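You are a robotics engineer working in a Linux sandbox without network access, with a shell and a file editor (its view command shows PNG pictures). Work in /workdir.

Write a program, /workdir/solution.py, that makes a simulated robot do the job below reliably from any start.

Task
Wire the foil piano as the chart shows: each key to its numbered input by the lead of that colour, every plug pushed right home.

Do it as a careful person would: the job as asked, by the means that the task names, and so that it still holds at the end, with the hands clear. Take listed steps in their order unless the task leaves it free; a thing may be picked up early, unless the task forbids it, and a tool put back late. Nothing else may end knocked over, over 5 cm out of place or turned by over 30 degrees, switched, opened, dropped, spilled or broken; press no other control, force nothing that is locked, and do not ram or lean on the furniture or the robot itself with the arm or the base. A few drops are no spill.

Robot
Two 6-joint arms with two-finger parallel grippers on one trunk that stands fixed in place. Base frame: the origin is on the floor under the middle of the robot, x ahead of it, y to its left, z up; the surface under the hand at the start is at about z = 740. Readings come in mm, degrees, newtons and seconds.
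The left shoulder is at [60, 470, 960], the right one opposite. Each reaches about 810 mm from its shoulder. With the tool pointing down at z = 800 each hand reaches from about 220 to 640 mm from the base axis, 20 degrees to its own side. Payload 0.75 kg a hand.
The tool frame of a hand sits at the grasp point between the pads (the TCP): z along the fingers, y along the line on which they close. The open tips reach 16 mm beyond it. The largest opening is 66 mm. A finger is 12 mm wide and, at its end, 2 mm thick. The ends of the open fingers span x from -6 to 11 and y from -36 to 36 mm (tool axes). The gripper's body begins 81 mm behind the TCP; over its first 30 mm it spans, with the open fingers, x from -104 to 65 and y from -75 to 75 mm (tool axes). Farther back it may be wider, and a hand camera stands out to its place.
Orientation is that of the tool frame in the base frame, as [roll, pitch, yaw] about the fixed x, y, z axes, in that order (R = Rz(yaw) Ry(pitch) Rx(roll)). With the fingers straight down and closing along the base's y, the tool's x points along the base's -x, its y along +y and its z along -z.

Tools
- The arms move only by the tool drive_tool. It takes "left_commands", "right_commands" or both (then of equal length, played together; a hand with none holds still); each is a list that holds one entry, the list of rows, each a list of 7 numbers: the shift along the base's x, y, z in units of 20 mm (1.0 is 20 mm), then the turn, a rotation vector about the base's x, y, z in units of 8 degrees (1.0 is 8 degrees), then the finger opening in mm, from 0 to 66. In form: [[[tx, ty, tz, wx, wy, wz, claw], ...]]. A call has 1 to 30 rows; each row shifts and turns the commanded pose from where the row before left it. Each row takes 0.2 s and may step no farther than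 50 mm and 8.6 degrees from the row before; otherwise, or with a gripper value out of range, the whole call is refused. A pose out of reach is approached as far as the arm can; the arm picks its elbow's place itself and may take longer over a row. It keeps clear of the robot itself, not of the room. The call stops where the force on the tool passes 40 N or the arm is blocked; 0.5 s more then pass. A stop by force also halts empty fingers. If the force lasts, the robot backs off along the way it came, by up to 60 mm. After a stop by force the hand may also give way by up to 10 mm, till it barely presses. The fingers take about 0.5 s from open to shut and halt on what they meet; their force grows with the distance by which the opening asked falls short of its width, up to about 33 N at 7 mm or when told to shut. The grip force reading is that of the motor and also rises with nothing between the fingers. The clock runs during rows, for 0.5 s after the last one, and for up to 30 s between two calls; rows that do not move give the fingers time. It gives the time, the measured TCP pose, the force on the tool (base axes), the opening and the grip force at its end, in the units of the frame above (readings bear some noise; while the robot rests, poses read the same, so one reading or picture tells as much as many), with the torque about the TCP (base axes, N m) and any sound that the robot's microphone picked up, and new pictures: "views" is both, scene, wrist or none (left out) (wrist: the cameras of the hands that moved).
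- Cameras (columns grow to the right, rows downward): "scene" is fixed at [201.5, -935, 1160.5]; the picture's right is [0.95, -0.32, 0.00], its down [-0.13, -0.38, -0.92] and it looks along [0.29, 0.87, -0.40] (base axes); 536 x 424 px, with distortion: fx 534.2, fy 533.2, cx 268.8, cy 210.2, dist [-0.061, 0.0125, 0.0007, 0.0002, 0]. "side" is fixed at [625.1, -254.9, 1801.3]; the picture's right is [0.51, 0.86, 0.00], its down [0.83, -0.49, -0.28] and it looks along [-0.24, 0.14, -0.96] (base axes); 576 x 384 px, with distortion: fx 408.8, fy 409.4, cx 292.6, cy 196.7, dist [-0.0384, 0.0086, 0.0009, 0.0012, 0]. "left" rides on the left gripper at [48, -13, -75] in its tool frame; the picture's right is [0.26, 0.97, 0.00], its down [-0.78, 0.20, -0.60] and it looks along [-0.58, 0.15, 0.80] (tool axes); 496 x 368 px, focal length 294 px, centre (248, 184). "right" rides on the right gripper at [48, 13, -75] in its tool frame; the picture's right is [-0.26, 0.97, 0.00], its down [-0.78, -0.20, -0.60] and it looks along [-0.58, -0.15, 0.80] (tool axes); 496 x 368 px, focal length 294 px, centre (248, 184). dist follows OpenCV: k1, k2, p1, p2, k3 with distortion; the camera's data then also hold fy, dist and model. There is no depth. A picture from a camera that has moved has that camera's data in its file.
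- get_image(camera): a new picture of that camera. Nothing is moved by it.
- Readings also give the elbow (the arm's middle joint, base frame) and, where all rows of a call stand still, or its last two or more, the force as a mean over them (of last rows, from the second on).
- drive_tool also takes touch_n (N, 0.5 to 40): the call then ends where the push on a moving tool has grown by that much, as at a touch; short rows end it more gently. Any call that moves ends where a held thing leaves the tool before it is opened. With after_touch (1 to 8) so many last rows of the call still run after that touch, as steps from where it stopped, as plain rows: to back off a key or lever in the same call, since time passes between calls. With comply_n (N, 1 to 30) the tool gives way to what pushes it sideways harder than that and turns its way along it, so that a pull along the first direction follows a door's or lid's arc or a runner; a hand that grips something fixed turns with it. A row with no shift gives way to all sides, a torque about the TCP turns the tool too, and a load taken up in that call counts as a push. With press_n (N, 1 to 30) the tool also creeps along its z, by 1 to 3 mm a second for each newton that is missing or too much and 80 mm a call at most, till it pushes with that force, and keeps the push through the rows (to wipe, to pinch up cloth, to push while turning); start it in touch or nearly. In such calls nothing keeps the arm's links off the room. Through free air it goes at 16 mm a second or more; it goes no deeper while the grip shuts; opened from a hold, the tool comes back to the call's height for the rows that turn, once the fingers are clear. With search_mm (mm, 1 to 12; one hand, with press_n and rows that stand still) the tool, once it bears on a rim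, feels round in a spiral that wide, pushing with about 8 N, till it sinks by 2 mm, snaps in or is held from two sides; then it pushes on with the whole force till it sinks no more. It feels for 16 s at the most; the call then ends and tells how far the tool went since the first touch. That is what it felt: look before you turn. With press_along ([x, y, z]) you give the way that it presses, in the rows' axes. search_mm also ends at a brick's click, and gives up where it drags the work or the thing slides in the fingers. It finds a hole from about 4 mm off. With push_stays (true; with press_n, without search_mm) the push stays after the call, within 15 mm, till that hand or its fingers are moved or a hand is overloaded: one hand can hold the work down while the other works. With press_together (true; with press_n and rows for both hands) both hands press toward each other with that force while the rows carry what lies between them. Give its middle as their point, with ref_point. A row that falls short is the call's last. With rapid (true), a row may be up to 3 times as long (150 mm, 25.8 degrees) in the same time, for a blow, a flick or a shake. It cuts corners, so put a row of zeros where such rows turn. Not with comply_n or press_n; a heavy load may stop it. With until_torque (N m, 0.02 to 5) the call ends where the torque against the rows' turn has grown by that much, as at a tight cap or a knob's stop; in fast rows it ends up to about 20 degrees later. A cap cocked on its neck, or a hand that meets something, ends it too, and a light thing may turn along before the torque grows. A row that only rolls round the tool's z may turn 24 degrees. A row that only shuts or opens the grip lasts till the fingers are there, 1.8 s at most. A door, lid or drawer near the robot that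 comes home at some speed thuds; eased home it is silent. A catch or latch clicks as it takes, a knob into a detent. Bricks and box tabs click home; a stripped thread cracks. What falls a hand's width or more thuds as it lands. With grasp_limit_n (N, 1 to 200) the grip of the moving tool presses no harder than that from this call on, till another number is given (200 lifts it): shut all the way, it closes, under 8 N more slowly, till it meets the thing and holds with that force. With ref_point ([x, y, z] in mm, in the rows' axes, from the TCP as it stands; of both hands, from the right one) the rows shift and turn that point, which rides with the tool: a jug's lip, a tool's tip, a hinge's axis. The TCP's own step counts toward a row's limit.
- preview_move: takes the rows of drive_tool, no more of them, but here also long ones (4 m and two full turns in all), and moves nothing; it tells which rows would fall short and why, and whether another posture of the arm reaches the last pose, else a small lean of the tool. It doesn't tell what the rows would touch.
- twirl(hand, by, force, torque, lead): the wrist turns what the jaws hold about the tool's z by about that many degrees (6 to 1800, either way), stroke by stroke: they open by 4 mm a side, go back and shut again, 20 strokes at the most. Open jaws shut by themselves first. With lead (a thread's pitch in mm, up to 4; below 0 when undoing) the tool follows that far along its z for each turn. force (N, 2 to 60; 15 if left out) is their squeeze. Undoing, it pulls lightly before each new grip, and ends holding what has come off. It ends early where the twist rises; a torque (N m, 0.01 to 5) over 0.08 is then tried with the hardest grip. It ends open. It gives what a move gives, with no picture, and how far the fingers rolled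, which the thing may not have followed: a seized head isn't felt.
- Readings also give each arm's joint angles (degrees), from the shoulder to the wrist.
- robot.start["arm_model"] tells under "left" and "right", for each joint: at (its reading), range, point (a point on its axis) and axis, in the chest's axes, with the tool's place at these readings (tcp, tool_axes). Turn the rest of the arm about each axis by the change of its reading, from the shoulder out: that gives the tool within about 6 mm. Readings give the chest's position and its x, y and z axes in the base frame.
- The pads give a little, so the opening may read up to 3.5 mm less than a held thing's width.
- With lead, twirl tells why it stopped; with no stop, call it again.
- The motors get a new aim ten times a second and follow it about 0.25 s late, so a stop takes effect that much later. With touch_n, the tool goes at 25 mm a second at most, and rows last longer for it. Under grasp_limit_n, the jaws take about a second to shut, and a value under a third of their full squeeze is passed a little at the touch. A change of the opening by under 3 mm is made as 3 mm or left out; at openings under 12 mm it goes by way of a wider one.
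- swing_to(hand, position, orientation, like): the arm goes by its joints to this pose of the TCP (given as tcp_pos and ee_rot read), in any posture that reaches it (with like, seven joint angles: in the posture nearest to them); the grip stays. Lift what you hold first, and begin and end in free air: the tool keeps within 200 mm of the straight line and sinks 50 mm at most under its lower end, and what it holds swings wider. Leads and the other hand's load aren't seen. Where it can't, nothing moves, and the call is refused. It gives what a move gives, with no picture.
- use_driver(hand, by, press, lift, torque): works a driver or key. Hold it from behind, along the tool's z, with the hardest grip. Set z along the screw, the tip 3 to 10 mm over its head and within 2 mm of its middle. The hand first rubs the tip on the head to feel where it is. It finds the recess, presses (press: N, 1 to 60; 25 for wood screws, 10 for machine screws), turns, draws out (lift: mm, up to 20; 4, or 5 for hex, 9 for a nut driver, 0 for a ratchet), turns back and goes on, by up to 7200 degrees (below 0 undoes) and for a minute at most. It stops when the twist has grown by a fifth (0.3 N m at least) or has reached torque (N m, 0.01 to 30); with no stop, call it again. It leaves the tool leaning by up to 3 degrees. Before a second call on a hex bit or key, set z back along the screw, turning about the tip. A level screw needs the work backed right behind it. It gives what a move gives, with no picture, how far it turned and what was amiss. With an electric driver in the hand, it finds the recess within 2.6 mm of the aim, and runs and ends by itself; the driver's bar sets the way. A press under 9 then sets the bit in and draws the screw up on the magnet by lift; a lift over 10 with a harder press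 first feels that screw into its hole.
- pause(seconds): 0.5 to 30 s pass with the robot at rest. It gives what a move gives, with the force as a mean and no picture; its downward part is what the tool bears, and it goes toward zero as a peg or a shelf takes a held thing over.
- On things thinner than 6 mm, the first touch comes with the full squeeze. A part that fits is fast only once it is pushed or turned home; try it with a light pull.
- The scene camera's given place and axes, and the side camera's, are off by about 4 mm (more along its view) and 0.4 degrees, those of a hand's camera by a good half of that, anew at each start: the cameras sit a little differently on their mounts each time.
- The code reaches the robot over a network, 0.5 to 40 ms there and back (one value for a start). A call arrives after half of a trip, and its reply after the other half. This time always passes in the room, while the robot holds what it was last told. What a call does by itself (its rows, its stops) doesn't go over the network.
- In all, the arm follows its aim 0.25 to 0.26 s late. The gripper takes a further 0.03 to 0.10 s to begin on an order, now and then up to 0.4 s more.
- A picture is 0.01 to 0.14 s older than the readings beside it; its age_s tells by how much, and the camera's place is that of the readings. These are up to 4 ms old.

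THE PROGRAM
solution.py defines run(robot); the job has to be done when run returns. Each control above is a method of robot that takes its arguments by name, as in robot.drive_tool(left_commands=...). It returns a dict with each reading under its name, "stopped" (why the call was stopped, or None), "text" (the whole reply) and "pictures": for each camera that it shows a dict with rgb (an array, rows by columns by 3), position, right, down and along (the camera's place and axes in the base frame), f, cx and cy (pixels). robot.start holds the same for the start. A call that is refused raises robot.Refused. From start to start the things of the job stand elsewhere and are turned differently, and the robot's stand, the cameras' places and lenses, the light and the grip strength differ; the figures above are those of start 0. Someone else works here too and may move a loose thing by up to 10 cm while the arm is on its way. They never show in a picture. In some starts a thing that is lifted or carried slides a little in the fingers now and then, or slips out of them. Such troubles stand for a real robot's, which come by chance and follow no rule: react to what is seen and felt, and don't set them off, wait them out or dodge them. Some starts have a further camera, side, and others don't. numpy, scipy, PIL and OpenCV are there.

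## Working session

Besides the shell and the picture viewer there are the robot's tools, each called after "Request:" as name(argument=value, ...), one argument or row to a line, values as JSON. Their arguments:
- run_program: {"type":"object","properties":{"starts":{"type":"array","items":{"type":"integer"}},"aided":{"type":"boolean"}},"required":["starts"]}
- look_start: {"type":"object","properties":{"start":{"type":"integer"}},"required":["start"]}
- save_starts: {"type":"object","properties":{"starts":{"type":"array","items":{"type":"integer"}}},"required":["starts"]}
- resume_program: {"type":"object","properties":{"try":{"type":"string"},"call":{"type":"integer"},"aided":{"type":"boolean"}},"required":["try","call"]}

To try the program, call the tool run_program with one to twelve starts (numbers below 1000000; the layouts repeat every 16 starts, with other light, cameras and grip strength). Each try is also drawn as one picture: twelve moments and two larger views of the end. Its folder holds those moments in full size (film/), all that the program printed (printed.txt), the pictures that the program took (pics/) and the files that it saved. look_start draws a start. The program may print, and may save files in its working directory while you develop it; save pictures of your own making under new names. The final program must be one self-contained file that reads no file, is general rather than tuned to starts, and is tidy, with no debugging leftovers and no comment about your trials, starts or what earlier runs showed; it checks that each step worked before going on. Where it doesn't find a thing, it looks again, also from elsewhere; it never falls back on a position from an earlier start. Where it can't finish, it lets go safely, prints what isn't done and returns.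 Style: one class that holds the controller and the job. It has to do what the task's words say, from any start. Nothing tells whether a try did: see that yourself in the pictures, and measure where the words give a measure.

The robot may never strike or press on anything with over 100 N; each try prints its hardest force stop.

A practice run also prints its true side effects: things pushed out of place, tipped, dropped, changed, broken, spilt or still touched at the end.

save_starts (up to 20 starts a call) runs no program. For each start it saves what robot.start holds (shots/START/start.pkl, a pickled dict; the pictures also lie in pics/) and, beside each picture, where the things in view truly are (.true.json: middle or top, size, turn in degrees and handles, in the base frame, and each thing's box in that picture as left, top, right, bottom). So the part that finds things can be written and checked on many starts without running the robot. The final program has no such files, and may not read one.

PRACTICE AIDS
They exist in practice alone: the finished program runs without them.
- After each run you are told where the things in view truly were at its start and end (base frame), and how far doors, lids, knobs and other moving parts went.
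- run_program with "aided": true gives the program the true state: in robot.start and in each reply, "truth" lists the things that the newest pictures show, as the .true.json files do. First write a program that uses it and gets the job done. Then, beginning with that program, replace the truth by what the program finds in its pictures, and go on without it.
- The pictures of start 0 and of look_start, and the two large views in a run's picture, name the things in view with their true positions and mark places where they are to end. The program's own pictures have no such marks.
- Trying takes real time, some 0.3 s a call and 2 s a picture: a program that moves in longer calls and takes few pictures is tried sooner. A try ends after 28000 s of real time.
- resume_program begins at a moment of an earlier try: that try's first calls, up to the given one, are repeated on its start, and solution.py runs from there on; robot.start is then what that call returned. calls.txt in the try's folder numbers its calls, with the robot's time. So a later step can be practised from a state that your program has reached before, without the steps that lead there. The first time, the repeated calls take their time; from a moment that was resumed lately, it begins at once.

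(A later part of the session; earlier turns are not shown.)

```bash
cd /workdir && cat src/p3_plug.py
```

```text
    # ---------------------------------------------------------------- the chart

    def chart_in(self, view):
        """The chart's lines as {colour: (key, input)}, or None if the picture doesn't show all."""
        heights, lefts = np.arange(770.0, 1010, 1.5), np.arange(330.0, -330, -1.5)
        plane = np.stack(np.meshgrid(240.0, lefts, heights, indexing="ij"), -1)[0]
        pixels = self.project(view, self.to_room(plane.transpose(1, 0, 2)))
        chroma = self.chroma(view) * self.clear(view)
        chroma = self.sample(np.dstack([chroma.real, chroma.imag]), pixels) @ [1, 1j]
        tracks = np.full((len(heights), len(COLOURS)), np.nan)
        for index, (hue, _) in enumerate(COLOURS.values()):
            mask = np.uint8((abs(chroma) > 0.27) & (abs(wrap(np.angle(chroma, True) - hue)) < 22))
            mask -= cv2.morphologyEx(mask, cv2.MORPH_OPEN, np.ones((1, 15)))
            _, labels, stats, _ = cv2.connectedComponentsWithStats(mask)
            mask &= (stats[:, cv2.CC_STAT_HEIGHT] > 15)[labels]
            for row, line in enumerate(mask):
                columns = np.flatnonzero(line)
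                if len(columns) and np.ptp(columns) < 15:
                    tracks[row, index] = columns.mean()
        gaps = np.diff(np.sort(tracks, axis=1), axis=1)
        even = np.flatnonzero((gaps.min(1) > 20) & (gaps.min(1) > 0.55 * gaps.max(1)))
        if len(even) < 6 or even[-2] - even[1] < 1.3 * gaps[even].mean():
            return None
        keys, inputs = (np.argsort(np.argsort(tracks[row])) for row in even[[1, -2]])
        return {colour: (int(k), 5 + int(i)) for colour, k, i in zip(COLOURS, keys, inputs)}

    def read_chart(self):
        """Looks at the chart from place after place until two pictures agree."""
        readings = []
        for distance, hand, y in itertools.product((480, 400, 560), ("left", "right"),
                                                   (0, 50, -50, 110, -110)):
            view = self.look(hand, self.to_room([250, y, 860]), distance,
                             yaw=self.board[2], tilt=12, lead=52)
            wiring = view and self.chart_in(view)
            if wiring and wiring in readings:
                return wiring
            readings.append(wiring)
        return None

    # ---------------------------------------------------------------- the plugs

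    def shot(self, view, eye, colour, clear):
        """What fitting a plug needs of a picture: its tint, its brightness and its usable part."""
        gray = cv2.cvtColor(view.rgb, cv2.COLOR_RGB2GRAY).astype(np.float32)
        layers = [self.tint(view, colour), cv2.GaussianBlur(gray, (0, 0), 0.5), clear]
        return SimpleNamespace(view=view, eye=eye, layers=np.dstack(layers))

    def edges(self, shot, middle, pin):
        """Pixels, outward normals and weights of a plug's EDGES; middle and pin may be stacks."""
        ahead = ((shot.eye[0] - middle) * pin).sum(-1, keepdims=True)
        toward = shot.eye[0] - middle - ahead * pin
        frame = np.stack([pin, np.cross(pin, unit(toward)), unit(toward)], -2)
        along, radius, across, face, inner, _, weight = EDGES.T
        sight = (ahead - along) * face / norm(toward)[..., None]
        depth = np.where(face == 0, radius ** 2 / norm(toward)[..., None],
                         np.sqrt(radius ** 2 - across ** 2) * np.where(sight > 9 * inner, -1, 1))
        local = np.stack(np.broadcast_arrays(along, across, depth), -1)
        tangent = np.where(face[:, None] == 0, [1.0, 0, 0], np.cross([1.0, 0, 0], local))
        outward = np.stack([face, np.sign(across) * (face == 0), 0 * face], -1)
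        pixels, onward, outward = (
            self.project(shot.view, middle[..., None, :] + (local + 0.1 * more) @ frame, shot.eye)
            for more in (0, tangent, outward))
        normals = unit(onward - pixels)[..., ::-1] * [1, -1]
        normals *= np.sign(((outward - pixels) * normals).sum(-1, keepdims=True))
        return pixels, normals, weight * np.clip(np.where(inner, 4 * sight - 0.3, 1), 0, 1)

    def contrast(self, shot, pixels, normals, steps):
        """How steeply the picture changes across each edge at these steps along its normal."""
        inside, outside = (
            self.sample(shot.layers, pixels[..., None, :] + (steps + side)[:, None]
                        * normals[..., None, :]) for side in (-0.9, 0.9))
        level = np.maximum(inside, outside).max(-2, keepdims=True) + 12
        tint, gray, _ = np.moveaxis((inside - outside) / level, -1, 0)
        return np.where(EDGES[:, 5:6], tint, abs(gray)), inside[..., len(steps) // 2, 2] > 0.9

    def fit_plug(self, shot, shape, start, spread, reaches):
        """Fits a plug to the edges in a shot; returns the unknowns and the share of edges found.

        shape turns the unknowns, expected within spread of start, into middle and pin direction.
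        """
        x = np.array(start, float)
        for reach in reaches:
            pixels, normals, weights = self.edges(shot, *shape(x))
            steps = np.arange(-reach, reach + 0.1, 0.2)
            fall, shown = self.contrast(shot, pixels, normals, steps)
            best = (fall * np.exp(-(steps / reach) ** 2 / 2)).argmax(1)
            found = pixels + steps[best, None] * normals
            trust = np.clip(fall[np.arange(len(best)), best] / 0.12 - 0.4, 0, 1) * shown

            def offsets(x):
                return ((self.edges(shot, *shape(x))[0] - found) * normals).sum(1)

            def misfit(x):
                off = offsets(x) / (0.2 + reach / 5)
                return np.r_[np.sqrt(weights) * trust * off / np.sqrt(1 + (off / 2) ** 2),
                             (x - start) / spread]

            x = least_squares(misfit, x, x_scale=spread, max_nfev=8).x
        outline = weights * EDGES[:, 5]
        hit = (abs(offsets(x)) < 1.1) & (trust > 0.4)
        return x, outline @ hit / max(outline @ shown, 0.6 * outline.sum())

    def ground(self, point):
        """Height of the table or the piano under a point."""
        x, y, _ = self.to_board(point)
        if abs(y) < 127 and (-45 < x < 0 or 44 < x < 132):
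            return SOCKETS[0 if x < 0 else 5, 2]
        return BOARD_Z if max(abs(x), abs(y)) < BOARD_HALF else TABLE_Z

    def table_shot(self, view, colour):
        """A shot for fit_plug with the plugs that are already in their sockets blanked out."""
        clear = self.clear(view)
        for socket, owner in self.filled.items():
            if owner == colour:
                foot = self.to_room(SOCKETS[socket])
                ends = np.int32(self.project(view, np.array([foot, foot + 38 * UP])))
                width = min(200, int(18 * view.focal / norm(foot + 20 * UP - view.eye[0])))
                cv2.line(clear, tuple(ends[0]), tuple(ends[1]), 0, width)
        return self.shot(view, view.eye, colour, clear)

    @staticmethod
    def lying_shape(x):
        return x[:3], turn(2, x[3]) @ turn(1, x[4])[:, 0]

    def refine(self, shot, middle, pin):
        """The lying plug that fits a shot best near this guess."""
        start = np.r_[middle, bearing(pin), -np.degrees(np.arcsin(pin[2]))]
        x, quality = self.fit_plug(shot, self.lying_shape, start, np.array([6, 6, 4, 15, 8]),
                                   (6, 3.5, 2))
        middle, pin = self.lying_shape(x)
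        return SimpleNamespace(middle=middle, pin=pin, quality=quality)

    def plugs_in(self, view, colour):
        """The loose plugs of a colour in a picture, clearest first."""
        shot, cell = self.table_shot(view, colour), 1.25
        level = TABLE_Z + PLUG_RADIUS + 4
        middle = self.on_level(view, view.centre * [1, 0.65], level)
        half = min(260.0, 0.9 * (view.eye[0][2] - level) + 40)
        limit = {"yellow": 0.62, "green": 0.62}.get(colour, 0.5)
        mask = np.clip((self.likeness(view, colour) - limit) / 0.2 + 0.5, 0, 1) * shot.layers[..., 2]
        image, points = self.from_above(view, mask, middle, half, cell)
        if cv2.blur(image, (7, 7)).max() < 0.5:
            return []
        steps = np.arange(-24, 25) * cell
        grid = np.stack(np.meshgrid(steps, steps, indexing="ij"), -1)
        yaws, scores = range(0, 360, 15), []
        for yaw in yaws:
            along, across = np.moveaxis(grid @ turn(2, yaw)[:2, :2], -1, 0)
            across = abs(across)
            zones = ((1.0, (abs(along) < 13) & (across < 5.5)),
                     (0.2, (abs(along + 21) < 6) & (across < 2.5)),
                     (-0.7, (abs(along + 4) < 20) & (abs(across - 11) < 2.5)),
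                     (-0.5, (abs(along - 22) < 4) & (across < 7)))
            kernel = sum(weight * zone / zone.sum() for weight, zone in zones)
            scores.append(cv2.filter2D(image, -1, kernel))
        score, plugs = np.max(scores, axis=0), []
        peaks = np.argwhere((score > 0.5) & (score == cv2.dilate(score, np.ones((15, 15)))))
        for i, j in sorted(peaks, key=lambda at: -score[tuple(at)])[:4]:
            pixel = self.project(view, points[i, j])
            for z in (SOCKETS[5, 2], SOCKETS[0, 2], BOARD_Z, TABLE_Z):
                guess = self.on_level(view, pixel, z + PLUG_RADIUS)
                if self.ground(guess) >= z:
                    break
            pin = turn(2, yaws[np.argmax([layer[i, j] for layer in scores])])[:, 0]
            x, y, _ = self.to_board(guess)
            if x > 200 or abs(y) > 600:
                continue
            plug = max((self.refine(shot, guess, way) for way in (pin, -pin)),
                       key=lambda plug: plug.quality)
            body = np.array([plug.middle + along * plug.pin + across * np.cross(plug.pin, UP)
                             for along in range(-10, 11, 2) for across in (-3, 0, 3)])
            filled, shown = (self.sample(layer, self.project(view, body)).sum()
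                             for layer in (mask, shot.layers[..., 2]))
            plug.quality *= min(1, filled / (0.9 * shown + 0.1))
            if plug.quality > 0.6 and all(norm(plug.middle - p.middle) > 10 for p in plugs):
                plugs.append(plug)
        return sorted(plugs, key=lambda plug: -plug.quality)
```

```bash
cd /workdir && cat src/p4_fetch.py; echo ------; cat /tmp/p4x.py | head -5; diff src/p4_fetch.py /tmp/p4x.py
```

```text
    # ---------------------------------------------------------------- fetching a plug

    def look_down(self, point, distance, **how):
        """A picture of a place on the table by the nearer hand that can take one."""
        for hand in sorted(SIDE, key=lambda hand: norm(point - self.shoulder[hand])):
            view = self.look(hand, point, distance, lead=17, tilt=-12, **how)
            if view:
                return view
        return None

    def survey(self):
        """Notes where the leads lie on either side of the piano."""
        for y, x in ((240, -110), (240, 20), (400, 20), (400, -100),
                     (-240, -110), (-240, 20), (-360, 20), (-360, -100)):
            view = self.look_down(self.to_room([x, y, TABLE_Z]), 280)
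            for colour in COLOURS if view else ():
                for plug in self.plugs_in(view, colour):
                    known = self.lying.get(colour)
                    if known is None or plug.quality > known.quality:
                        self.lying[colour] = plug

    def loose_plugs(self, colour):
        """Yields the loose plugs of a colour, searching outward from where one was last seen."""
        spots = [self.to_room([x, y, TABLE_Z]) for x in (-130, 10, 140)
                 for y in (0, 190, -190, 350, -350, 510, -510) if (x, y) != (140, 0)]
        last = self.lying[colour].middle if colour in self.lying else spots[0]
        spots.sort(key=lambda spot: norm(spot - last))
        for distance, yaw in ((260, None), (200, 50), (200, -50)):
            for spot in [last] + spots:
                view = self.look_down(spot, distance, yaw=yaw)
                yield from self.plugs_in(view, colour) if view else ()

    def grasp_pose(self, hand, middle, pin):
        """The pose that takes a lying plug across, with its pin on the camera's side."""
        options = []
        for askew, tilt in itertools.product((0, -5, 5, -10, 10), (0, -8, 8, 16, 24)):
            axes = facing(bearing(-pin) + askew, tilt)
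            options.append(((askew / 3) ** 2 + (tilt / 4) ** 2,
                            middle - 2 * pin - axes @ PADS, axes))
        return self.easiest(hand, options)

    def examine(self, hand, colour, plug):
        """Brings the fingers over a plug and measures it from there; None if it isn't there."""
        self.park(OTHER[hand])
        self.grip[hand] = 66.0
        for _ in range(3):
            pose = self.grasp_pose(hand, plug.middle, plug.pin)
            if pose is None:
                return plug
            place = pose[0] + UP * max(45, self.top_near(pose[0]) + 30 - pose[0][2])
            self.travel(hand, place, pose[1], None if norm(place - self.pose(hand)[0]) > 60 else 0)
            seen = self.plugs_in(self.snap(hand), colour)
            if not seen:
                return None
            before, plug = plug, min(seen, key=lambda other: norm(other.middle - plug.middle))
            if norm(plug.middle - before.middle) < 12 and plug.pin @ before.pin > 0.95:
                break
        self.lying[colour] = plug
        return plug

    def lower(self, hand, place, axes, force):
        """Goes down gently to a pose; returns how far above it a touch has ended the way."""
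        for _ in range(4):
            before = self.pose(hand)[0]
            stopped = self.follow(hand, [(place, axes)], 4, touch_n=force)
            now = self.pose(hand)[0]
            if not stopped or norm(now - before) < 2.5 or now[2] - place[2] < 4:
                break
        return now[2] - place[2]

    def pick(self, hand, plug):
        """Takes the plug from above and lifts it; returns the lean it should have in the grip."""
        place, axes = self.grasp_pose(hand, plug.middle, plug.pin)
        resting = self.ground(plug.middle) + PLUG_RADIUS
        if plug.middle[2] < resting + 5:
            place = place + UP * (resting - 1.5 - plug.middle[2])
        self.grip[hand] = 25.0
        self.follow(hand, [(place + 24 * UP, axes)], 15)
        self.settle(hand, place + 16 * UP, axes, 1.0)
        if self.lower(hand, place, axes, 5) < 7:
            self.set_grip(hand, 0, grasp_limit_n=200)
        self.follow(hand, [(place + 50 * UP, axes)], 10)
        return bearing((plug.pin @ axes)[::-2])

    def holding(self, hand):
        return self.grip[hand] == 0 and 8 < self.reading[hand + "_opening"] < 17

    def held_plug(self, hand, colour, expected):
        """The plug in the fingers, in the tool's frame; lean is its angle to their direction."""
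        if not self.holding(hand):
            return None
        view = self.snap(hand)
        shot = self.shot(view, self.eye_on_tool(hand), colour,
                         np.ones(view.rgb.shape[:2], np.float32))
        ray = unit(PADS - shot.eye[0])
        upward = unit(np.cross([0, 1, 0], ray))
        frame = np.array([upward, np.cross(ray, upward), ray])

        def shape(x):
            """Unknowns: shift up and across the picture and into it, roll and pitch of the pin."""
            pin = turn(2, x[..., 3]) @ turn(1, x[..., 4]) @ UP @ frame
            return PADS + x[..., :3] @ frame, pin

        def best_of(guesses, weights=1.0):
            scores = []
            for part in np.array_split(guesses, len(guesses) // 300 + 1):
                middle, pin = shape(part)
                pixels, normals, weight = self.edges(shot, middle, pin)
                fall = self.contrast(shot, pixels, normals, np.zeros(1))[0][..., 0]
                oddness = [norm(np.cross(middle - PADS, pin)) / 2,
                           (bearing(pin.T[::-2]) - expected) / 8]
                scores += list(((np.tanh(fall / 0.25) - 0.2) * weight * weights).sum(1)
                               - 2 * np.log1p(np.square(oddness)).sum(0) - (pin[:, 1] / 0.06) ** 2)
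            return guesses[np.argmax(scores)]

        def grid(centre, *steps):
            return centre + np.array(list(itertools.product(
                *(np.arange(-count, count + 1) * step for count, step in steps))))

        x = best_of(grid([0, 0, 0, 0, 90], (1, 5), (8, 0.3), (0, 0), (14, 0.8), (2, 24)),
                    EDGES[:, 3] == 0)
        finds = []
        for pitch in range(20, 160, 14):
            guesses = grid([-3, x[1], 0, x[3], pitch], (30, 0.5), (0, 0), (1, 3), (0, 0), (1, 5))
            guesses[:, 1] += (guesses[:, 0] - x[0]) * np.tan(np.radians(x[3]))
            finds.append(best_of(grid(best_of(guesses), (1, .25), (1, .2), (2, 1), (1, .6), (1, 2))))
        x, quality = self.fit_plug(shot, shape, best_of(np.array(finds)),
                                   np.array([1, 1, 1, 2, 5]), (1.6, 1.2))
        middle, pin = shape(x)
        if quality < 0.4:
            return None
        return SimpleNamespace(middle=middle, pin=pin, lean=bearing(pin[::-2]), view=view,
                               quality=quality, tip=middle + PIN_TIP * pin)

    def resting_pose(self, hand, socket):
        """A place beside the piano, or on its foil, from where the other hand can take over."""
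        options = []
        for x, y, yaw in itertools.product((-125, -90, -60), range(-260, 261, 20),
                                           range(0, 360, 30)):
            middle, pin = self.to_room([x, y, 0]), turn(2, self.board[2] + yaw)[:, 0]
            on_foil = abs(y) < 110 and x == -90
            if on_foil or abs(y) > 175:
                middle[2] = self.ground(middle) + PLUG_RADIUS
                axes = facing(bearing(-pin), 0)
                place = middle - 2 * pin - axes @ PADS
                cost = (5 * on_foil + (wrap(yaw - 180) / 90) ** 2 + abs(y - SOCKETS[socket, 1]) / 99
                        + 2 * self.strain(OTHER[hand], place, axes))
                options.append((cost, place, axes))
        return self.easiest(hand, options)

    def let_go(self, hand, opening=24):
        """Opens the fingers and draws them back."""
        self.set_grip(hand, opening, grasp_limit_n=200)
        place, axes = self.pose(hand)
        back = place - 25 * axes[:, 2] + 10 * UP
        self.follow(hand, [(back, axes), (back + 40 * UP, axes)], 12)

    def lay_down(self, hand, place, axes):
        """Puts the held plug down where this pose would pick it up."""
        self.travel(hand, place + 22 * UP, axes, 850)
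        self.lower(hand, place + UP, axes, 5)
        self.let_go(hand)
------

    # ---------------------------------------------------------------- fetching a plug

    def look_down(self, point, distance, **how):
        """A picture of a place on the table by the nearer hand that can take one."""
104a105,111
>         def scores(guesses, weights=1.0):
>             middle, pin = shape(guesses)
>             pixels, normals, weight = self.edges(shot, middle, pin)
>             fall = self.contrast(shot, pixels, normals, np.zeros(1))[0][..., 0]
>             return (((np.tanh(fall / 0.25) - 0.2) * weight * weights).sum(1) - (pin[:, 1] / 0.06) ** 2
>                     - 2 * np.log1p((norm(np.cross(middle - PADS, pin)) / 2) ** 2))
> 
106,115c113,114
<             scores = []
<             for part in np.array_split(guesses, len(guesses) // 300 + 1):
<                 middle, pin = shape(part)
<                 pixels, normals, weight = self.edges(shot, middle, pin)
<                 fall = self.contrast(shot, pixels, normals, np.zeros(1))[0][..., 0]
<                 oddness = [norm(np.cross(middle - PADS, pin)) / 2,
<                            (bearing(pin.T[::-2]) - expected) / 8]
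<                 scores += list(((np.tanh(fall / 0.25) - 0.2) * weight * weights).sum(1)
<                                - 2 * np.log1p(np.square(oddness)).sum(0) - (pin[:, 1] / 0.06) ** 2)
<             return guesses[np.argmax(scores)]
---
>             parts = np.array_split(guesses, len(guesses) // 300 + 1)
>             return guesses[np.argmax(np.concatenate([scores(part, weights) for part in parts]))]
127,134c126,130
<             finds.append(best_of(grid(best_of(guesses), (1, .25), (1, .2), (2, 1), (1, .6), (1, 2))))
<         x, quality = self.fit_plug(shot, shape, best_of(np.array(finds)),
<                                    np.array([1, 1, 1, 2, 5]), (1.6, 1.2))
<         middle, pin = shape(x)
<         if quality < 0.4:
<             return None
<         return SimpleNamespace(middle=middle, pin=pin, lean=bearing(pin[::-2]), view=view,
<                                quality=quality, tip=middle + PIN_TIP * pin)
---
>             guess = best_of(grid(best_of(guesses), (1, .25), (1, .2), (2, 1), (1, .6), (1, 2)))
>             finds.append(self.fit_plug(shot, shape, guess, np.array([1, 1, 1, 2, 5]), (1.6, 1.2)))
>         middles, pins = shape(np.array([x for x, _ in finds]))
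>         self.finds = [(bearing(p[::-2]), q, sc, m) for p, m, (_, q), sc in zip(pins, middles, finds, scores(np.array([x for x, _ in finds])))]
>         return None
```

```bash
cd /workdir && cat src/p5_insert.py; echo -------; cat src/dev.py; echo ------; cat src/x_push.py; cat mk.sh tr.sh
```

```text
    # ---------------------------------------------------------------- swivel

    def swivel_pose(self, spot, length, slant, tilt, gap=0.0):
        """The pose that has the pin's tip at the piano's front edge, slant off the vertical."""
        y, askew = spot
        yaw = self.board[2] + 180 + askew
        pads = self.to_room([-BOARD_HALF - gap, y, TABLE_Z + 9]) + length * (
            turn(2, yaw) @ turn(1, slant) @ UP)
        axes = facing(yaw, tilt)
        return pads - axes @ PADS, axes

    def swivel_spot(self, hand, socket):
        """The handiest (place along the front edge, yaw against it), or None if there is none."""
        def cost(spot):
            return abs(spot[0] - SOCKETS[socket, 1]) / 100 + (spot[1] / 10) ** 2 + sum(
                self.strain(hand, *self.swivel_pose(spot, 29, slant, tilt))
                for slant, tilt in ((52, 38), (-8, 30)))
        spot = min(itertools.product(range(-120, 121, 20), (0, -10, 10, -20, 20)), key=cost)
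        return spot if cost(spot) < np.inf else None

    def swivel(self, hand, colour, held, spot, lean):
        """Pushes the pin against the front edge in a light grip until the plug has that lean."""
        length = (held.tip - PADS) @ held.pin
        start, end = np.array([min(held.lean, 92) - 38, 38, 3]), np.array([lean - 30, 30, 1])
        place, axes = self.swivel_pose(spot, length, *start)
        away = turn(2, self.board[2]) @ [-1, 0, 0]
        if not self.travel(hand, place + 5 * away + 25 * UP, axes, 830):
            return None
        self.settle(hand, place + 4 * away + 16 * UP, axes, 1.5)
        if self.lower(hand, place + 4 * away, axes, 5) < 4:
            self.set_grip(hand, 0, grasp_limit_n=3)
            self.follow(hand, [self.swivel_pose(spot, length, *stage)
                               for stage in np.linspace(start, end, 7)], 2.5)
            self.say('   swivel end', self.to_board(self.pose(hand)[0]) - self.to_board(self.swivel_pose(spot, length, *end)[0]))
            self.set_grip(hand, 0, grasp_limit_n=200)
        place, axes = self.pose(hand)
        self.follow(hand, [(place + 6 * away + 4 * UP, axes), (place + 8 * away + 50 * UP, axes)])
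        return self.held_plug(hand, colour, lean)

    # ---------------------------------------------------------------- pushing home

    def plug_pose(self, socket, tip, pin, yaw, above=0.0):
        """The pose that holds a plug upright with its tip that far above a socket."""
        lean, skew = bearing(pin[[2, 0]]), np.degrees(np.arcsin(pin[1]))
        axes = turn(2, yaw) @ turn(1, 180) @ turn(0, skew) @ turn(1, -lean)
        return self.to_room(SOCKETS[socket]) + above * UP - axes @ tip, axes

    def plug_yaw(self, hand, socket, tip, pin):
        """The handiest yaw for pushing the plug in, or None if the hand doesn't reach."""
        def cost(yaw):
            return (wrap(yaw - self.board[2]) / 60) ** 2 + sum(
                self.strain(hand, *self.plug_pose(socket, tip, pin, yaw, above))
                for above in (-14, 45))
        yaw = min(range(-180, 180, 10), key=cost)
        return yaw if cost(yaw) < np.inf else None

    def lean_for(self, hand, socket):
        """A lean of the plug with which this hand can serve a socket, or None."""
        if self.swivel_spot(hand, socket) is None:
            return None
        for lean in (30, 34, 26):
            pins = turn(1, lean + np.array([-4, 4])) @ UP
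            if all(self.plug_yaw(hand, socket, PADS + 29 * pin, pin) is not None for pin in pins):
                return lean
        return None

    def fit_to_push(self, hand, held, socket):
        """Whether the plug sits in the fingers so that they can push it right home."""
        room = BODY_HALF - max((FINGER_OUTLINE[1:3] - held.middle) @ held.pin)
        return (15 < held.lean < 46 and 0.5 < room < 13
                and self.plug_yaw(hand, socket, held.tip, held.pin) is not None)

    def track(self, view, reach):
        """Fits the piano's pose to the rings in a picture; returns whether it shows any."""
        found = self.sight(view, reach)[0]
        if not found:
            return False
        sockets, pixels, before = SOCKETS[list(found)], np.array(list(found.values())), self.board

        def misfit(x):
            moved = SimpleNamespace(**{**vars(view), "eye": (view.eye[0] + x[3] * UP, view.eye[1])})
            off = self.project(moved, self.to_room(sockets, before + x[:3])) - pixels
            return np.r_[off.ravel() / 0.7, x / [4, 4, 1, 0.8]]

        x = least_squares(misfit, np.zeros(4)).x
        self.say('   track', sorted(found), x, 'res', abs(misfit(x)[:-4]).max())
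        self.board = before + x[:3]
        return True

    def depth(self, hand, held, socket):
        """How far the pin's tip is below the top of a socket."""
        place, axes = self.pose(hand)
        return SOCKETS[socket, 2] - (place + axes @ held.tip)[2]

    def enter(self, hand, colour, held, socket, yaw):
        """Lowers the pin into the socket as far as it goes freely; returns whether it is in."""
        place, axes = self.plug_pose(socket, held.tip, held.pin, yaw)
        self.follow(hand, [(place + 10 * UP, axes)])
        self.settle(hand, place + 5 * UP, axes, 0.7)
        self.lower(hand, place - 12 * UP, axes, 4)
        self.state('lowered', hand, held, socket, axes)
        self.snap(hand)
        self.probe('at', hand, colour, held, socket)
        if self.depth(hand, held, socket) < 5:
            self.send(hand, np.zeros((10, 6)), press_n=8, search_mm=5, press_along=[0, 0, -1])
            self.play[hand] = np.zeros(6)
            self.state('searched', hand, held, socket, axes)
            self.snap(hand)
            self.probe('at', hand, colour, held, socket)
        return self.depth(hand, held, socket) > 5

    def push(self, hand, held, socket, axes):
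        """Presses ever harder until the plug snaps home, then eases off; returns whether it did."""
        start, sent = self.joints(hand), np.zeros(6)
        for more in (9, 7, 6, 5, 5, 5):
            sent += self.bear_down(hand, held.tip, axes, more)
            self.state('pushed', hand, held, socket, axes)
            snapped = "snap" in self.reading["text"]
            if snapped or self.reading[hand + "_wrist_force"][2] > 33:
                break
        self.shift_joints(hand, wrap(self.joints(hand) - start) - sent)
        self.state('eased', hand, held, socket, axes)
        return snapped

    def insert(self, hand, colour, held, socket):
        """Carries the plug over a socket and pushes it home; returns whether it went in."""
        for _ in range(3):
            if held is None or not self.fit_to_push(hand, held, socket):
                return False
            yaw = self.plug_yaw(hand, socket, held.tip, held.pin)
            place, axes = self.plug_pose(socket, held.tip, held.pin, yaw, 18)
            if not self.travel(hand, place, axes, 875 if norm(place - self.pose(hand)[0]) > 40 else 0):
                return False
            held = self.held_plug(hand, colour, held.lean)
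            self.probe('hover', hand, colour, held, socket)
            if held is None or not self.fit_to_push(hand, held, socket):
                return False
            self.track(held.view, 8)
            axes = self.plug_pose(socket, held.tip, held.pin, yaw)[1]
            if self.enter(hand, colour, held, socket, yaw) and self.push(hand, held, socket, axes):
                self.let_go(hand)
                self.filled[socket] = colour
                self.track(self.snap(hand), 8)
                self.seated(colour, socket)
                return True
            self.snap(hand)
            self.probe('stuck', hand, colour, held, socket)
            place, axes = self.pose(hand)
            self.follow(hand, [(place + (20 + self.depth(hand, held, socket)) * UP, axes)], 6)
        return False

    # ---------------------------------------------------------------- the job

    def fetch(self, colour, socket):
        """Picks up a plug of a colour, if possible with a hand that can serve the socket."""
        unable = {hand: self.lean_for(hand, socket) is None for hand in SIDE}
        for plug in self.loose_plugs(colour):
            for hand in sorted(SIDE, key=lambda hand: (
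                    unable[hand], norm(plug.middle - self.shoulder[hand]))):
                if plug and self.grasp_pose(hand, plug.middle, plug.pin):
                    plug = self.examine(hand, colour, plug)
                    if plug and self.grasp_pose(hand, plug.middle, plug.pin):
                        self.probe('examined', hand, colour, plug, None)
                        return hand, self.held_plug(hand, colour, self.pick(hand, plug))
        return None, None

    def connect(self, colour, socket):
        """Gets a plug of a colour into a socket; returns whether that worked."""
        for _ in range(4):
            hand, held = self.fetch(colour, socket)
            if hand is None:
                return False
            lean = self.lean_for(hand, socket)
            self.probe('picked', hand, colour, held, socket)
            for _ in range(2):
                if held and lean and held.lean > 40:
                    held = self.swivel(hand, colour, held, self.swivel_spot(hand, socket), lean)
                    self.probe('swivelled', hand, colour, held, socket)
            if held and lean and self.insert(hand, colour, held, socket):
                return True
            if self.holding(hand):
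                pose = self.resting_pose(hand, socket)
                self.say('lay down', hand, self.to_board(pose[0]))
                self.lay_down(hand, *pose)
                self.lying[colour].middle = pose[0]
        return False

    def work(self):
        if not (self.find_piano("right") or self.find_piano("left")):
            print("Not done: the piano wasn't found.")
            return
        for hand in ("right", "left"):
            self.calibrate_hand(hand)
        wiring = self.read_chart()
        self.say('chart', wiring)
        self.survey()
        order = sorted(wiring, key=lambda colour: abs(self.to_board(self.lying[colour].middle)[1])
                       if colour in self.lying else np.inf)
        self.mark()
        for colour in order:
            for socket in wiring[colour]:
                self.say('---', colour, SOCKET_NAMES[socket])
                if not self.connect(colour, socket):
                    self.say('FAILED')
                    break
        for hand in SIDE:
            self.park(hand)
-------


import pickle, time, traceback
np.set_printoptions(precision=1, suppress=True, linewidth=200)
CAP=430
class Stop(Exception): pass
class Dev(PianoWirer):
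    def __init__(s, robot):
        super().__init__(robot); s.log=[]; s.truth=robot.start.get('truth'); s.calls=0; s.lines=[]; s.piano=None; s.raw=[]
        class W:
            Refused=robot.Refused
            def __getattr__(w,k): return getattr(robot,k)
            def get_image(w,**kw):
                r=robot.get_image(**kw); s.calls+=1; s.truth=r.get('truth')
                for t in s.truth or []:
                    if 'piano' in t['name']: s.piano=t
                return r
            def drive_tool(w,**kw):
                if s.reading['clock']>CAP: raise Stop()
                r=robot.drive_tool(**kw); s.calls+=1
                h_='left' if 'left_commands' in kw else 'right'
                s.raw.append((s.calls,h_,kw,{k[len(h_)+1:]:v for k,v in r.items() if k.startswith(h_+'_')},r['stopped'],getattr(s,'tag',None)))
                h=[l for l in r['text'].split('\n') if 'heard' in l or 'went since' in l]
                if (r['stopped'] and 'touch_n' not in kw) or h: s.say('   drive',str(r['stopped'])[:110],h)
                return r
        s.robot=W()
    def say(s,*a):
        s.lines.append('%d/%d t%d '%(s.calls,len(s.log)-1,s.reading['clock'])+' '.join('%.1f'%x if isinstance(x,float) else str(x) for x in a))
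    def snap(s,hand):
        v=super().snap(hand); v.truth=s.truth; v.n=len(s.log); v.call=s.calls; v.filled=dict(s.filled); v.grip=s.grip[hand]; v.board=None if s.board is None else np.array(s.board); s.log.append(v); return v
    def mark(s): s.say('mark', s.board, s.error)
    def true_plug(s,colour,near):
        if not (s.truth and s.piano): return None
        c=np.r_[s.piano['centre'][:2],0]; B=turn(2,s.piano['yaw']+90)
        T=[((np.array(t['centre'])-c)@B,t) for t in s.truth if t['name']==colour+' plug']
        return min(T,key=lambda a:norm(a[0]-near)) if T else None
    def seated(s,colour,socket):
        t=s.true_plug(colour,SOCKETS[socket])
        s.say('SEATED',colour,SOCKET_NAMES[socket],*((t[0]-SOCKETS[socket],'tilt',t[1]['tilt'],'piano',s.piano['centre'][:2],s.piano['yaw']+90,'mine',s.board) if t else ()))
    def state(s,tag,hand,held,socket,want):
        place,axes=s.pose(hand); Y=turn(2,bearing(-want[:,0]))
        s.say('     ',tag,'tip',(place+axes@held.tip-s.to_room(SOCKETS[socket]))@Y,'rot',Rotation.from_matrix(axes@want.T).as_rotvec(True)@Y,'F',np.array(s.reading[hand+'_wrist_force'])@Y,'op',s.reading[hand+'_opening'])
    def probe(s,tag,hand,colour,plug,socket):
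        if plug is None: return s.say(tag,hand,'NONE',s.reading[hand+'_opening'])
        place,axes=s.pose(hand)
        if hasattr(plug,'lean'):
            m,p=place+axes@plug.middle,axes@plug.pin; txt='lean %.1f mid %s op %.1f'%(plug.lean,plug.middle,s.reading[hand+'_opening'])
            if tag=='hover': txt+=' yaw %.0f'%wrap(bearing(-axes[:,0])-s.board[2])
        else: m,p=plug.middle,plug.pin; txt='at %s yaw %.0f slope %.0f'%(s.to_board(m),wrap(bearing(p)-s.board[2]),np.degrees(np.arcsin(p[2])))
        me=s.to_board(m+2*p); t=s.true_plug(colour,me)
        if t:
            txt+=' | err %s tilt %.0f true %s'%(me-t[0],np.degrees(np.arccos(-p[2])),t[1]['tilt'])
            if tag in('at','stuck'): txt='true-sock %s'%(t[0]-SOCKETS[socket])+txt[txt.index(' |'):]
        s.say(tag,hand[0],'q %.2f'%plug.quality,txt)
    def save(s):
        st={k:getattr(s,k) for k in ('error','board','mount','shoulder','filled','white','former_boards')}
        L=[dict(vars(v)) for v in s.log]
        for v in L: v['rgb']=None
        pickle.dump((st,L),open('log.pkl','wb')); pickle.dump(s.raw,open('raw.pkl','wb')); open('trace.txt','w').write('\n'.join(s.lines)+'\n')
def run(robot):
    s=globals().get('Exp',Dev)(robot); t0=time.process_time()
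    try: s.work()
    except Stop: pass
    except Exception: s.say(traceback.format_exc()); print('EXC')
    finally:
        print('filled',len(s.filled),'calls',s.calls,'pics',len(s.log),'cpu %.0f'%(time.process_time()-t0),'clock',s.reading['clock']); s.save()
------

CAP=400
class Exp(Dev):
    def force(s,hand):
        return np.array(s.reading.get(hand+'_mean force') or s.reading[hand+'_wrist_force'])
    def press(s,hand,held,socket,axes,tip,base,gain,tag,forces=(8,13,16,18,20,22)):
        start,sent=s.joints(hand),np.zeros(6); Y=turn(2,bearing(-axes[:,0])); s.tag=tag
        for force in forces:
            q=s.joints(hand)
            places,turned=s.forward(hand,q+np.eye(7,6,-1)*0.01); tips=places+turned@tip
            J=(tips[1:]-tips[0])/np.radians(10)
            miss=(base+force*UP-s.force(hand))*[gain,gain,1]
            ahead=wrap(s.inverse(hand,tips[0]-axes@tip,axes)-q)-np.degrees(J@miss/JOINT_STIFFNESS)
            s.shift_joints(hand,ahead); sent+=ahead
            snapped='snap' in s.reading['text']
            s.state('push%d'%force,hand,held,socket,axes); s.lines[-1]+=' net %s'%((s.force(hand)-base)@Y)
            s.snap(hand); s.probe('at',hand,s.colour,held,socket); s.lines[-2]+=' | '+s.lines[-1].split('true-sock')[1].split('|')[0]+' tilt '+s.lines.pop().split()[-1]
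            if snapped or s.depth(hand,held,socket)>17: break
        s.tag=None
        for _ in range(2):
            q=s.joints(hand)
            places,turned=s.forward(hand,q+np.eye(7,6,-1)*0.01); tips=places+turned@tip
            J=(tips[1:]-tips[0])/np.radians(10)
            s.shift_joints(hand,wrap(s.inverse(hand,tips[0]-axes@tip,axes)-q)-np.degrees(J@(-s.force(hand))/JOINT_STIFFNESS)*0.8)
            s.state('eased',hand,held,socket,axes)
        return snapped
    def trial(s,hand,colour,held,socket,gain):
        s.say('--- trial',hand,SOCKET_NAMES[socket],'gain',gain)
        yaw=s.plug_yaw(hand,socket,held.tip,held.pin)
        if yaw is None: return held
        s.travel(hand,*s.plug_pose(socket,held.tip,held.pin,yaw,18),850)
        held=s.held_plug(hand,colour,held.lean); s.probe('hover',hand,colour,held,socket)
        if held is None or not s.fit_to_push(hand,held,socket): return None
        s.track(held.view,10)
        place,axes=s.plug_pose(socket,held.tip,held.pin,yaw)
        s.follow(hand,[(place+11*UP,axes)]); s.settle(hand,place+8*UP,axes,0.7)
        s.follow(hand,[(place+3*UP,axes)],3); base=s.force(hand); s.state('base',hand,held,socket,axes)
        s.lower(hand,place-12*UP,axes,4); s.state('lowered',hand,held,socket,axes)
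        snapped=False
        if s.depth(hand,held,socket)<3.5:
            s.send(hand,np.zeros((10,6)),press_n=5,search_mm=5,press_along=[0,0,-1]); s.play[hand]=np.zeros(6)
            snapped='snap' in s.reading['text']
            s.state('searched',hand,held,socket,axes)
        s.snap(hand); s.probe('at',hand,colour,held,socket)
        if not snapped and s.depth(hand,held,socket)>3.5: snapped=s.press(hand,held,socket,axes,held.tip,base,gain,'push')
        s.say('RESULT',gain,snapped)
        for _ in range(4):
            place,_=s.pose(hand)
            s.follow(hand,[(place+min(12,10+s.depth(hand,held,socket))*UP,axes)],4)
            if s.depth(hand,held,socket)<-3: break
        s.follow(hand,[(s.pose(hand)[0]+20*UP,axes)],8)
        return held
    def work(s):
        hand='left' if s.robot.start['truth'] and [t for t in s.robot.start['truth'] if 'piano' in t['name']][0]['centre'][1]>-10 else 'right'
        s.colour=colour={'left':'yellow','right':'purple'}[hand]
        s.find_piano(hand); s.calibrate_hand(hand); s.say('x'); s.say('x')
        t=[t for t in s.robot.start['truth'] if t['name']==colour+' plug'][0]
        s.lying[colour]=SimpleNamespace(middle=np.array(t['centre'],float))
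        socks=[0,1,6,2,5,7,1,0,6] if hand=='left' else [4,3,8,2,9,7,3,4,8]
        held=None; n=0
        while True:
            if held is None:
                if s.holding(hand):
                    pose=s.resting_pose(OTHER[hand],socks[0]); s.lay_down(hand,*s.easiest(hand,[(abs(y),s.to_room([-80,y*-SIDE[hand],746])-facing(s.board[2],0)@PADS,facing(s.board[2],0)) for y in (200,220,240)])); s.lying[colour].middle=s.pose(hand)[0]*[1,1,0]+746*UP
                h,held=s.fetch(colour,socks[0]); hand=h
                if held: held=s.swivel(hand,colour,held,s.swivel_spot(hand,socks[0]),30)
                if held is None: continue
            held=s.trial(hand,colour,held,socks[n%9],(0.8,0.8,0.0)[n%3]); n+=1
#!/bin/sh
cd /workdir; cat src/p[0-9]_*.py src/${1:-dev}.py > solution.py
#!/bin/sh
tail -n +3 runs/$1_start$2/trace.txt | sed 's/stopped in row [0-9]* (\(left\|right\) hand): //; s/, or is held from two sides; the commanded pose is now[ a-z]*//; s/the \(left\|right\) tool went since the first touch/went/; s/  */ /g; s/\[ /[/g' | cut -c1-${3:-160}
```

View /workdir/start0/pics/000_scene.png

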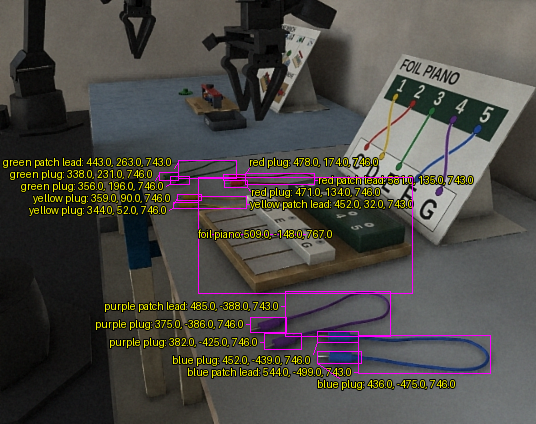

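```bash
cd /workdir && ls runs runs/016* | head -60; cat runs/016_start*/trace.txt | head -60 | cut -c1-200; cat shots/0/*.true.json | head -c 2500; ls shots/0
```

```text
runs:
002_start0
003_start0
004_start0
005_start0
006_start0
007_start0
008_start1
008_start30
008_start7
009_start1
009_start39
010_start96
010_start97
011_start96
011_start97
011_start98
012_start112
012_start113
012_start114
012_start115
012_start116
012_start117
012_start118
012_start119
012_start120
012_start121
012_start122
012_start123
013_start1
014_start1
014_start14
014_start6
015_start1
015_start11
015_start14
015_start3
015_start5
015_start6
015_start7
015_start9
016_start11
016_start14
016_start3
016_start6
016_start7
016_start9

runs/016_start11:
calls.txt
film
film.png
log.pkl
pics
printed.txt
raw.pkl
solution.py
trace.txt

runs/016_start14:
26/10 t59 x
26/10 t59 x
31/12 t69 examined r q 1.00 at [ -76.6 -220.5  747.1] yaw -152 slope 7 | err [-3.8 -0.2  1.4] tilt 97 true 90
48/13 t101    swivel end [ 3.3 -1.5 -2.6]
51/14 t104 --- trial right G gain 0.8
55/15 t116 hover r q 0.76 lean 35.5 mid [-0.1 -1.8  9.3] op 11.2 yaw -30 | err [-20.2   8.2  -2.4] tilt 4 true 74
59/15 t122       base tip [-1.5  2.6  3.4] rot [0.3 0.2 0.4] F [0.5 0.5 1. ] op 11.2
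60/15 t123       lowered tip [  0.2  -0.4 -11.1] rot [ 0.4 -0.   0.1] F [-0.2  1.3  1.2] op 11.2
62/16 t125       push8 tip [ -0.1  -3.3 -16.9] rot [-0.5  0.4  0. ] F [1.3 1.1 8.6] op 11.2 net [0.8 1.1 7.2] |  [ 18.5 -10.2  10.8]  tilt 71
64/17 t127       push13 tip [  1.7  -3.3 -18.8] rot [-0.1  0.5 -0.5] F [ 1.3  1.8 13.7] op 11.2 net [ 1.6  0.6 12.1] |  [ 19.6 -11.    8.8]  tilt 78
64/17 t127       push13 tip [  1.7  -3.3 -18.8] rot [-0.1  0.5 -0.5] F [ 1.3  1.8 13.7] op 11.2 net [ 1.6  0.6 12.1]
66/18 t128       eased tip [  4.6  -2.8 -17. ] rot [-0.1 -0.7 -0.1] F [ 0.  -1.   0.4] op 11.2
67/18 t130       eased tip [  3.7  -3.2 -18.3] rot [-0.2 -0.3  0.1] F [-0.5  0.7  0.7] op 11.2
67/18 t130 RESULT 0.8 False
70/18 t135 --- trial right F gain 0.8
73/19 t139 hover r q 0.74 lean 35.3 mid [-0.5 -1.5  7.9] op 11.2 yaw -30 | err [-15.9   8.3  -1.5] tilt 1 true 78
83/21 t163 examined r q 0.97 at [-103.  -237.6  750.5] yaw 125 slope 4 | err [-30.3  15.9   0.6] tilt 94 true 70
106/23 t200 --- trial right 4 gain 0.0
110/24 t211 hover r q 0.89 lean 36.1 mid [ 4.4 -1.  10.9] op 11.2 yaw 10 | err [-18.1   3.3  -4.9] tilt 7 true 56
117/24 t222       base tip [1.3 1.1 6. ] rot [ 0.5 -0.4  0.2] F [-0.9 -0.1  0.6] op 11.2
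118/24 t224       lowered tip [ -0.1  -0.2 -11.3] rot [0.2 0.1 0.1] F [-0.8 -1.1  3. ] op 11.2
120/25 t226       push8 tip [ -2.   -3.3 -19.3] rot [-0.3  0.7 -0.6] F [2.1 0.5 8.5] op 10.9 net [3.  0.7 7.4] |  [16.1 -7.  12. ]  tilt 66
120/25 t226       push8 tip [ -2.   -3.3 -19.3] rot [-0.3  0.7 -0.6] F [2.1 0.5 8.5] op 10.9 net [3.  0.7 7.4]
122/26 t227       eased tip [ -0.4  -0.4 -18.5] rot [-0.1 -0.1  0.4] F [0.5 1.9 0.2] op 10.9
123/26 t229       eased tip [  0.6  -0.6 -18.2] rot [-0.  -0.5  0.4] F [0.4 1.3 0.5] op 10.9
123/26 t229 RESULT 0.0 False
127/26 t236 --- trial right E gain 0.8
130/27 t241 hover r q 0.74 lean 38.4 mid [ 3.1 -1.3  8.7] op 10.9 yaw -20 | err [-12.4  11.5  -3.8] tilt 3 true 65
130/27 t241    track [6] [-6.9  3.9  0.7  0.6] res 0.4
134/27 t247       base tip [-1.4  0.2  2.1] rot [0.  0.2 0.4] F [-0.5 -0.9  1.5] op 10.9
135/27 t248       lowered tip [  0.3   0.4 -10.6] rot [ 0.3 -0.1 -0.3] F [-0.2 -2.   0.6] op 10.9
137/28 t250       push8 tip [ -0.9  -0.8 -17.8] rot [ 0.   0.5 -0.3] F [ 1.1 -0.2  5.7] op 10.9 net [0.2 0.7 5.5] |  [ 4.2 -8.5 11.8]  tilt 66
137/28 t250       push8 tip [ -0.9  -0.8 -17.8] rot [ 0.   0.5 -0.3] F [ 1.1 -0.2  5.7] op 10.9 net [0.2 0.7 5.5]
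139/29 t252       eased tip [  0.3  -2.  -16.7] rot [-0.4 -0.  -0.1] F [ 0.2 -0.8  1.1] op 10.9
140/29 t254       eased tip [  0.9  -2.1 -17.6] rot [-0.4 -0.   0.2] F [-0.6  3.3  1.3] op 10.9
140/29 t254 RESULT 0.8 False
143/29 t259 --- trial right 5 gain 0.8
146/30 t262 hover r q 0.66 lean 41.4 mid [ 2.4 -1.5  8.9] op 10.9 yaw -30 | err [-16.6  -4.7  -3.6] tilt 3 true 65
153/30 t272       base tip [-1.1 -0.3  2.2] rot [-0.2 -0.1  0.3] F [-0.1 -2.4  0.4] op 10.9
154/30 t274       lowered tip [ -0.8  -1.8 -11.1] rot [-0.5 -0.  -0.2] F [-0.5 -2.6  0.8] op 10.9
156/31 t276       push8 tip [ -1.4  -0.9 -16.7] rot [ 0.5  0.5 -0.3] F [0.7 1.9 8. ] op 10.9 net [0.1 4.  7.3] |  [15.1  4.4 13. ]  tilt 65
158/32 t277       push13 tip [ -0.8  -0.8 -17. ] rot [ 0.4  0.4 -0.2] F [-1.3 -2.7 16. ] op 10.9 net [-0.8 -0.9 14.2] |  [14.1  4.2 12. ]  tilt 65
160/33 t279       push16 tip [ -0.7  -0.8 -17. ] rot [ 0.3  0.4 -0. ] F [-0.1 -3.5 18.8] op 10.9 net [-0.6 -1.1 18.2] |  [14.1  4.2 12. ]  tilt 65
162/34 t281       push18 tip [ -0.6  -0.9 -16.9] rot [ 0.1  0.1 -0.1] F [ 1.3 -1.  17.8] op 10.9 net [ 1.4  0.7 17. ] |  [14.1  4.2 12. ]  tilt 65
164/35 t283       push20 tip [ -0.5  -1.1 -17. ] rot [-0.4 -0.   0.4] F [ 0.8 -4.2 21.1] op 10.9 net [ 0.6  0.1 19.9] |  [14.   5.2 12. ]  tilt 66
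164/35 t283       push20 tip [ -0.5  -1.1 -17. ] rot [-0.4 -0.   0.4] F [ 0.8 -4.2 21.1] op 10.9 net [ 0.6  0.1 19.9]
166/36 t284       eased tip [ -0.4  -2.9 -15.6] rot [-0.9 -0.8  0.1] F [-0.2  0.1  1.4] op 10.9
167/36 t286       eased tip [  0.5  -1.5 -16.5] rot [-0.3 -0.6  0. ] F [-1.   3.   2.8] op 10.9
167/36 t286 RESULT 0.8 False
170/36 t291 --- trial right 3 gain 0.0
170/36 t291 --- trial right F gain 0.8
173/37 t295 hover r q 0.74 lean 40.7 mid [ 2.5 -1.6  7.4] op 10.9 yaw -31 | err [-11.8   6.5  -3.3] tilt 0 true 66
173/37 t295    track [7] [-4.8  0.1 -0.   0.5] res 0.2
180/37 t305       base tip [-0.3  0.9  4.2] rot [ 0.4 -0.2 -0.2] F [-0.1  1.6  0.8] op 10.9
181/37 t306       lowered tip [ -1.2   0.4 -12.4] rot [0.2 0.2 0.5] F [0.2 1.  0.5] op 10.9
183/38 t308       push8 tip [ -0.7  -0.7 -14.5] rot [0.1 0.1 0.4] F [-1.   2.  10.6] op 10.9 net [ 0.2  2.  10.7] |  [ 6.  -7.8 14.8]  tilt 67
185/39 t310       push13 tip [ -1.3  -0.3 -15.5] rot [0.1 0.2 0.3] F [-1.5 -0.4 14.1] op 10.9 net [-0.1 -0.9 13.3] |  [ 5.8 -6.8 12.8]  tilt 67
187/40 t311       push16 tip [ -1.   -0.6 -16. ] rot [-0.2  0.1 -0.2] F [-0.1  0.4 18.1] op 10.9 net [-0.3 -0.2 16.7] |  [ 5.8 -6.8 12.8]  tilt 66
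189/41 t313       push18 tip [ -1.   -0.7 -16. ] rot [-0.   0.1 -0.5] F [ 0.8 -1.1 20.2] op 10.9 net [ 0.3 -1.  19.7] |  [ 5.8 -6.8 12.8]  tilt 66
191/42 t315       push20 tip [ -1.2  -0.7 -16.1] rot [ 0.   0.2 -0.3] F [-0.3  1.7 21.5] op 10.9 net [-0.5  1.6 21.3] |  [ 5.8 -6.8 12.8]  tilt 66
pics
start.pklcat: 'shots/0/*.true.json': No such file or directory
```

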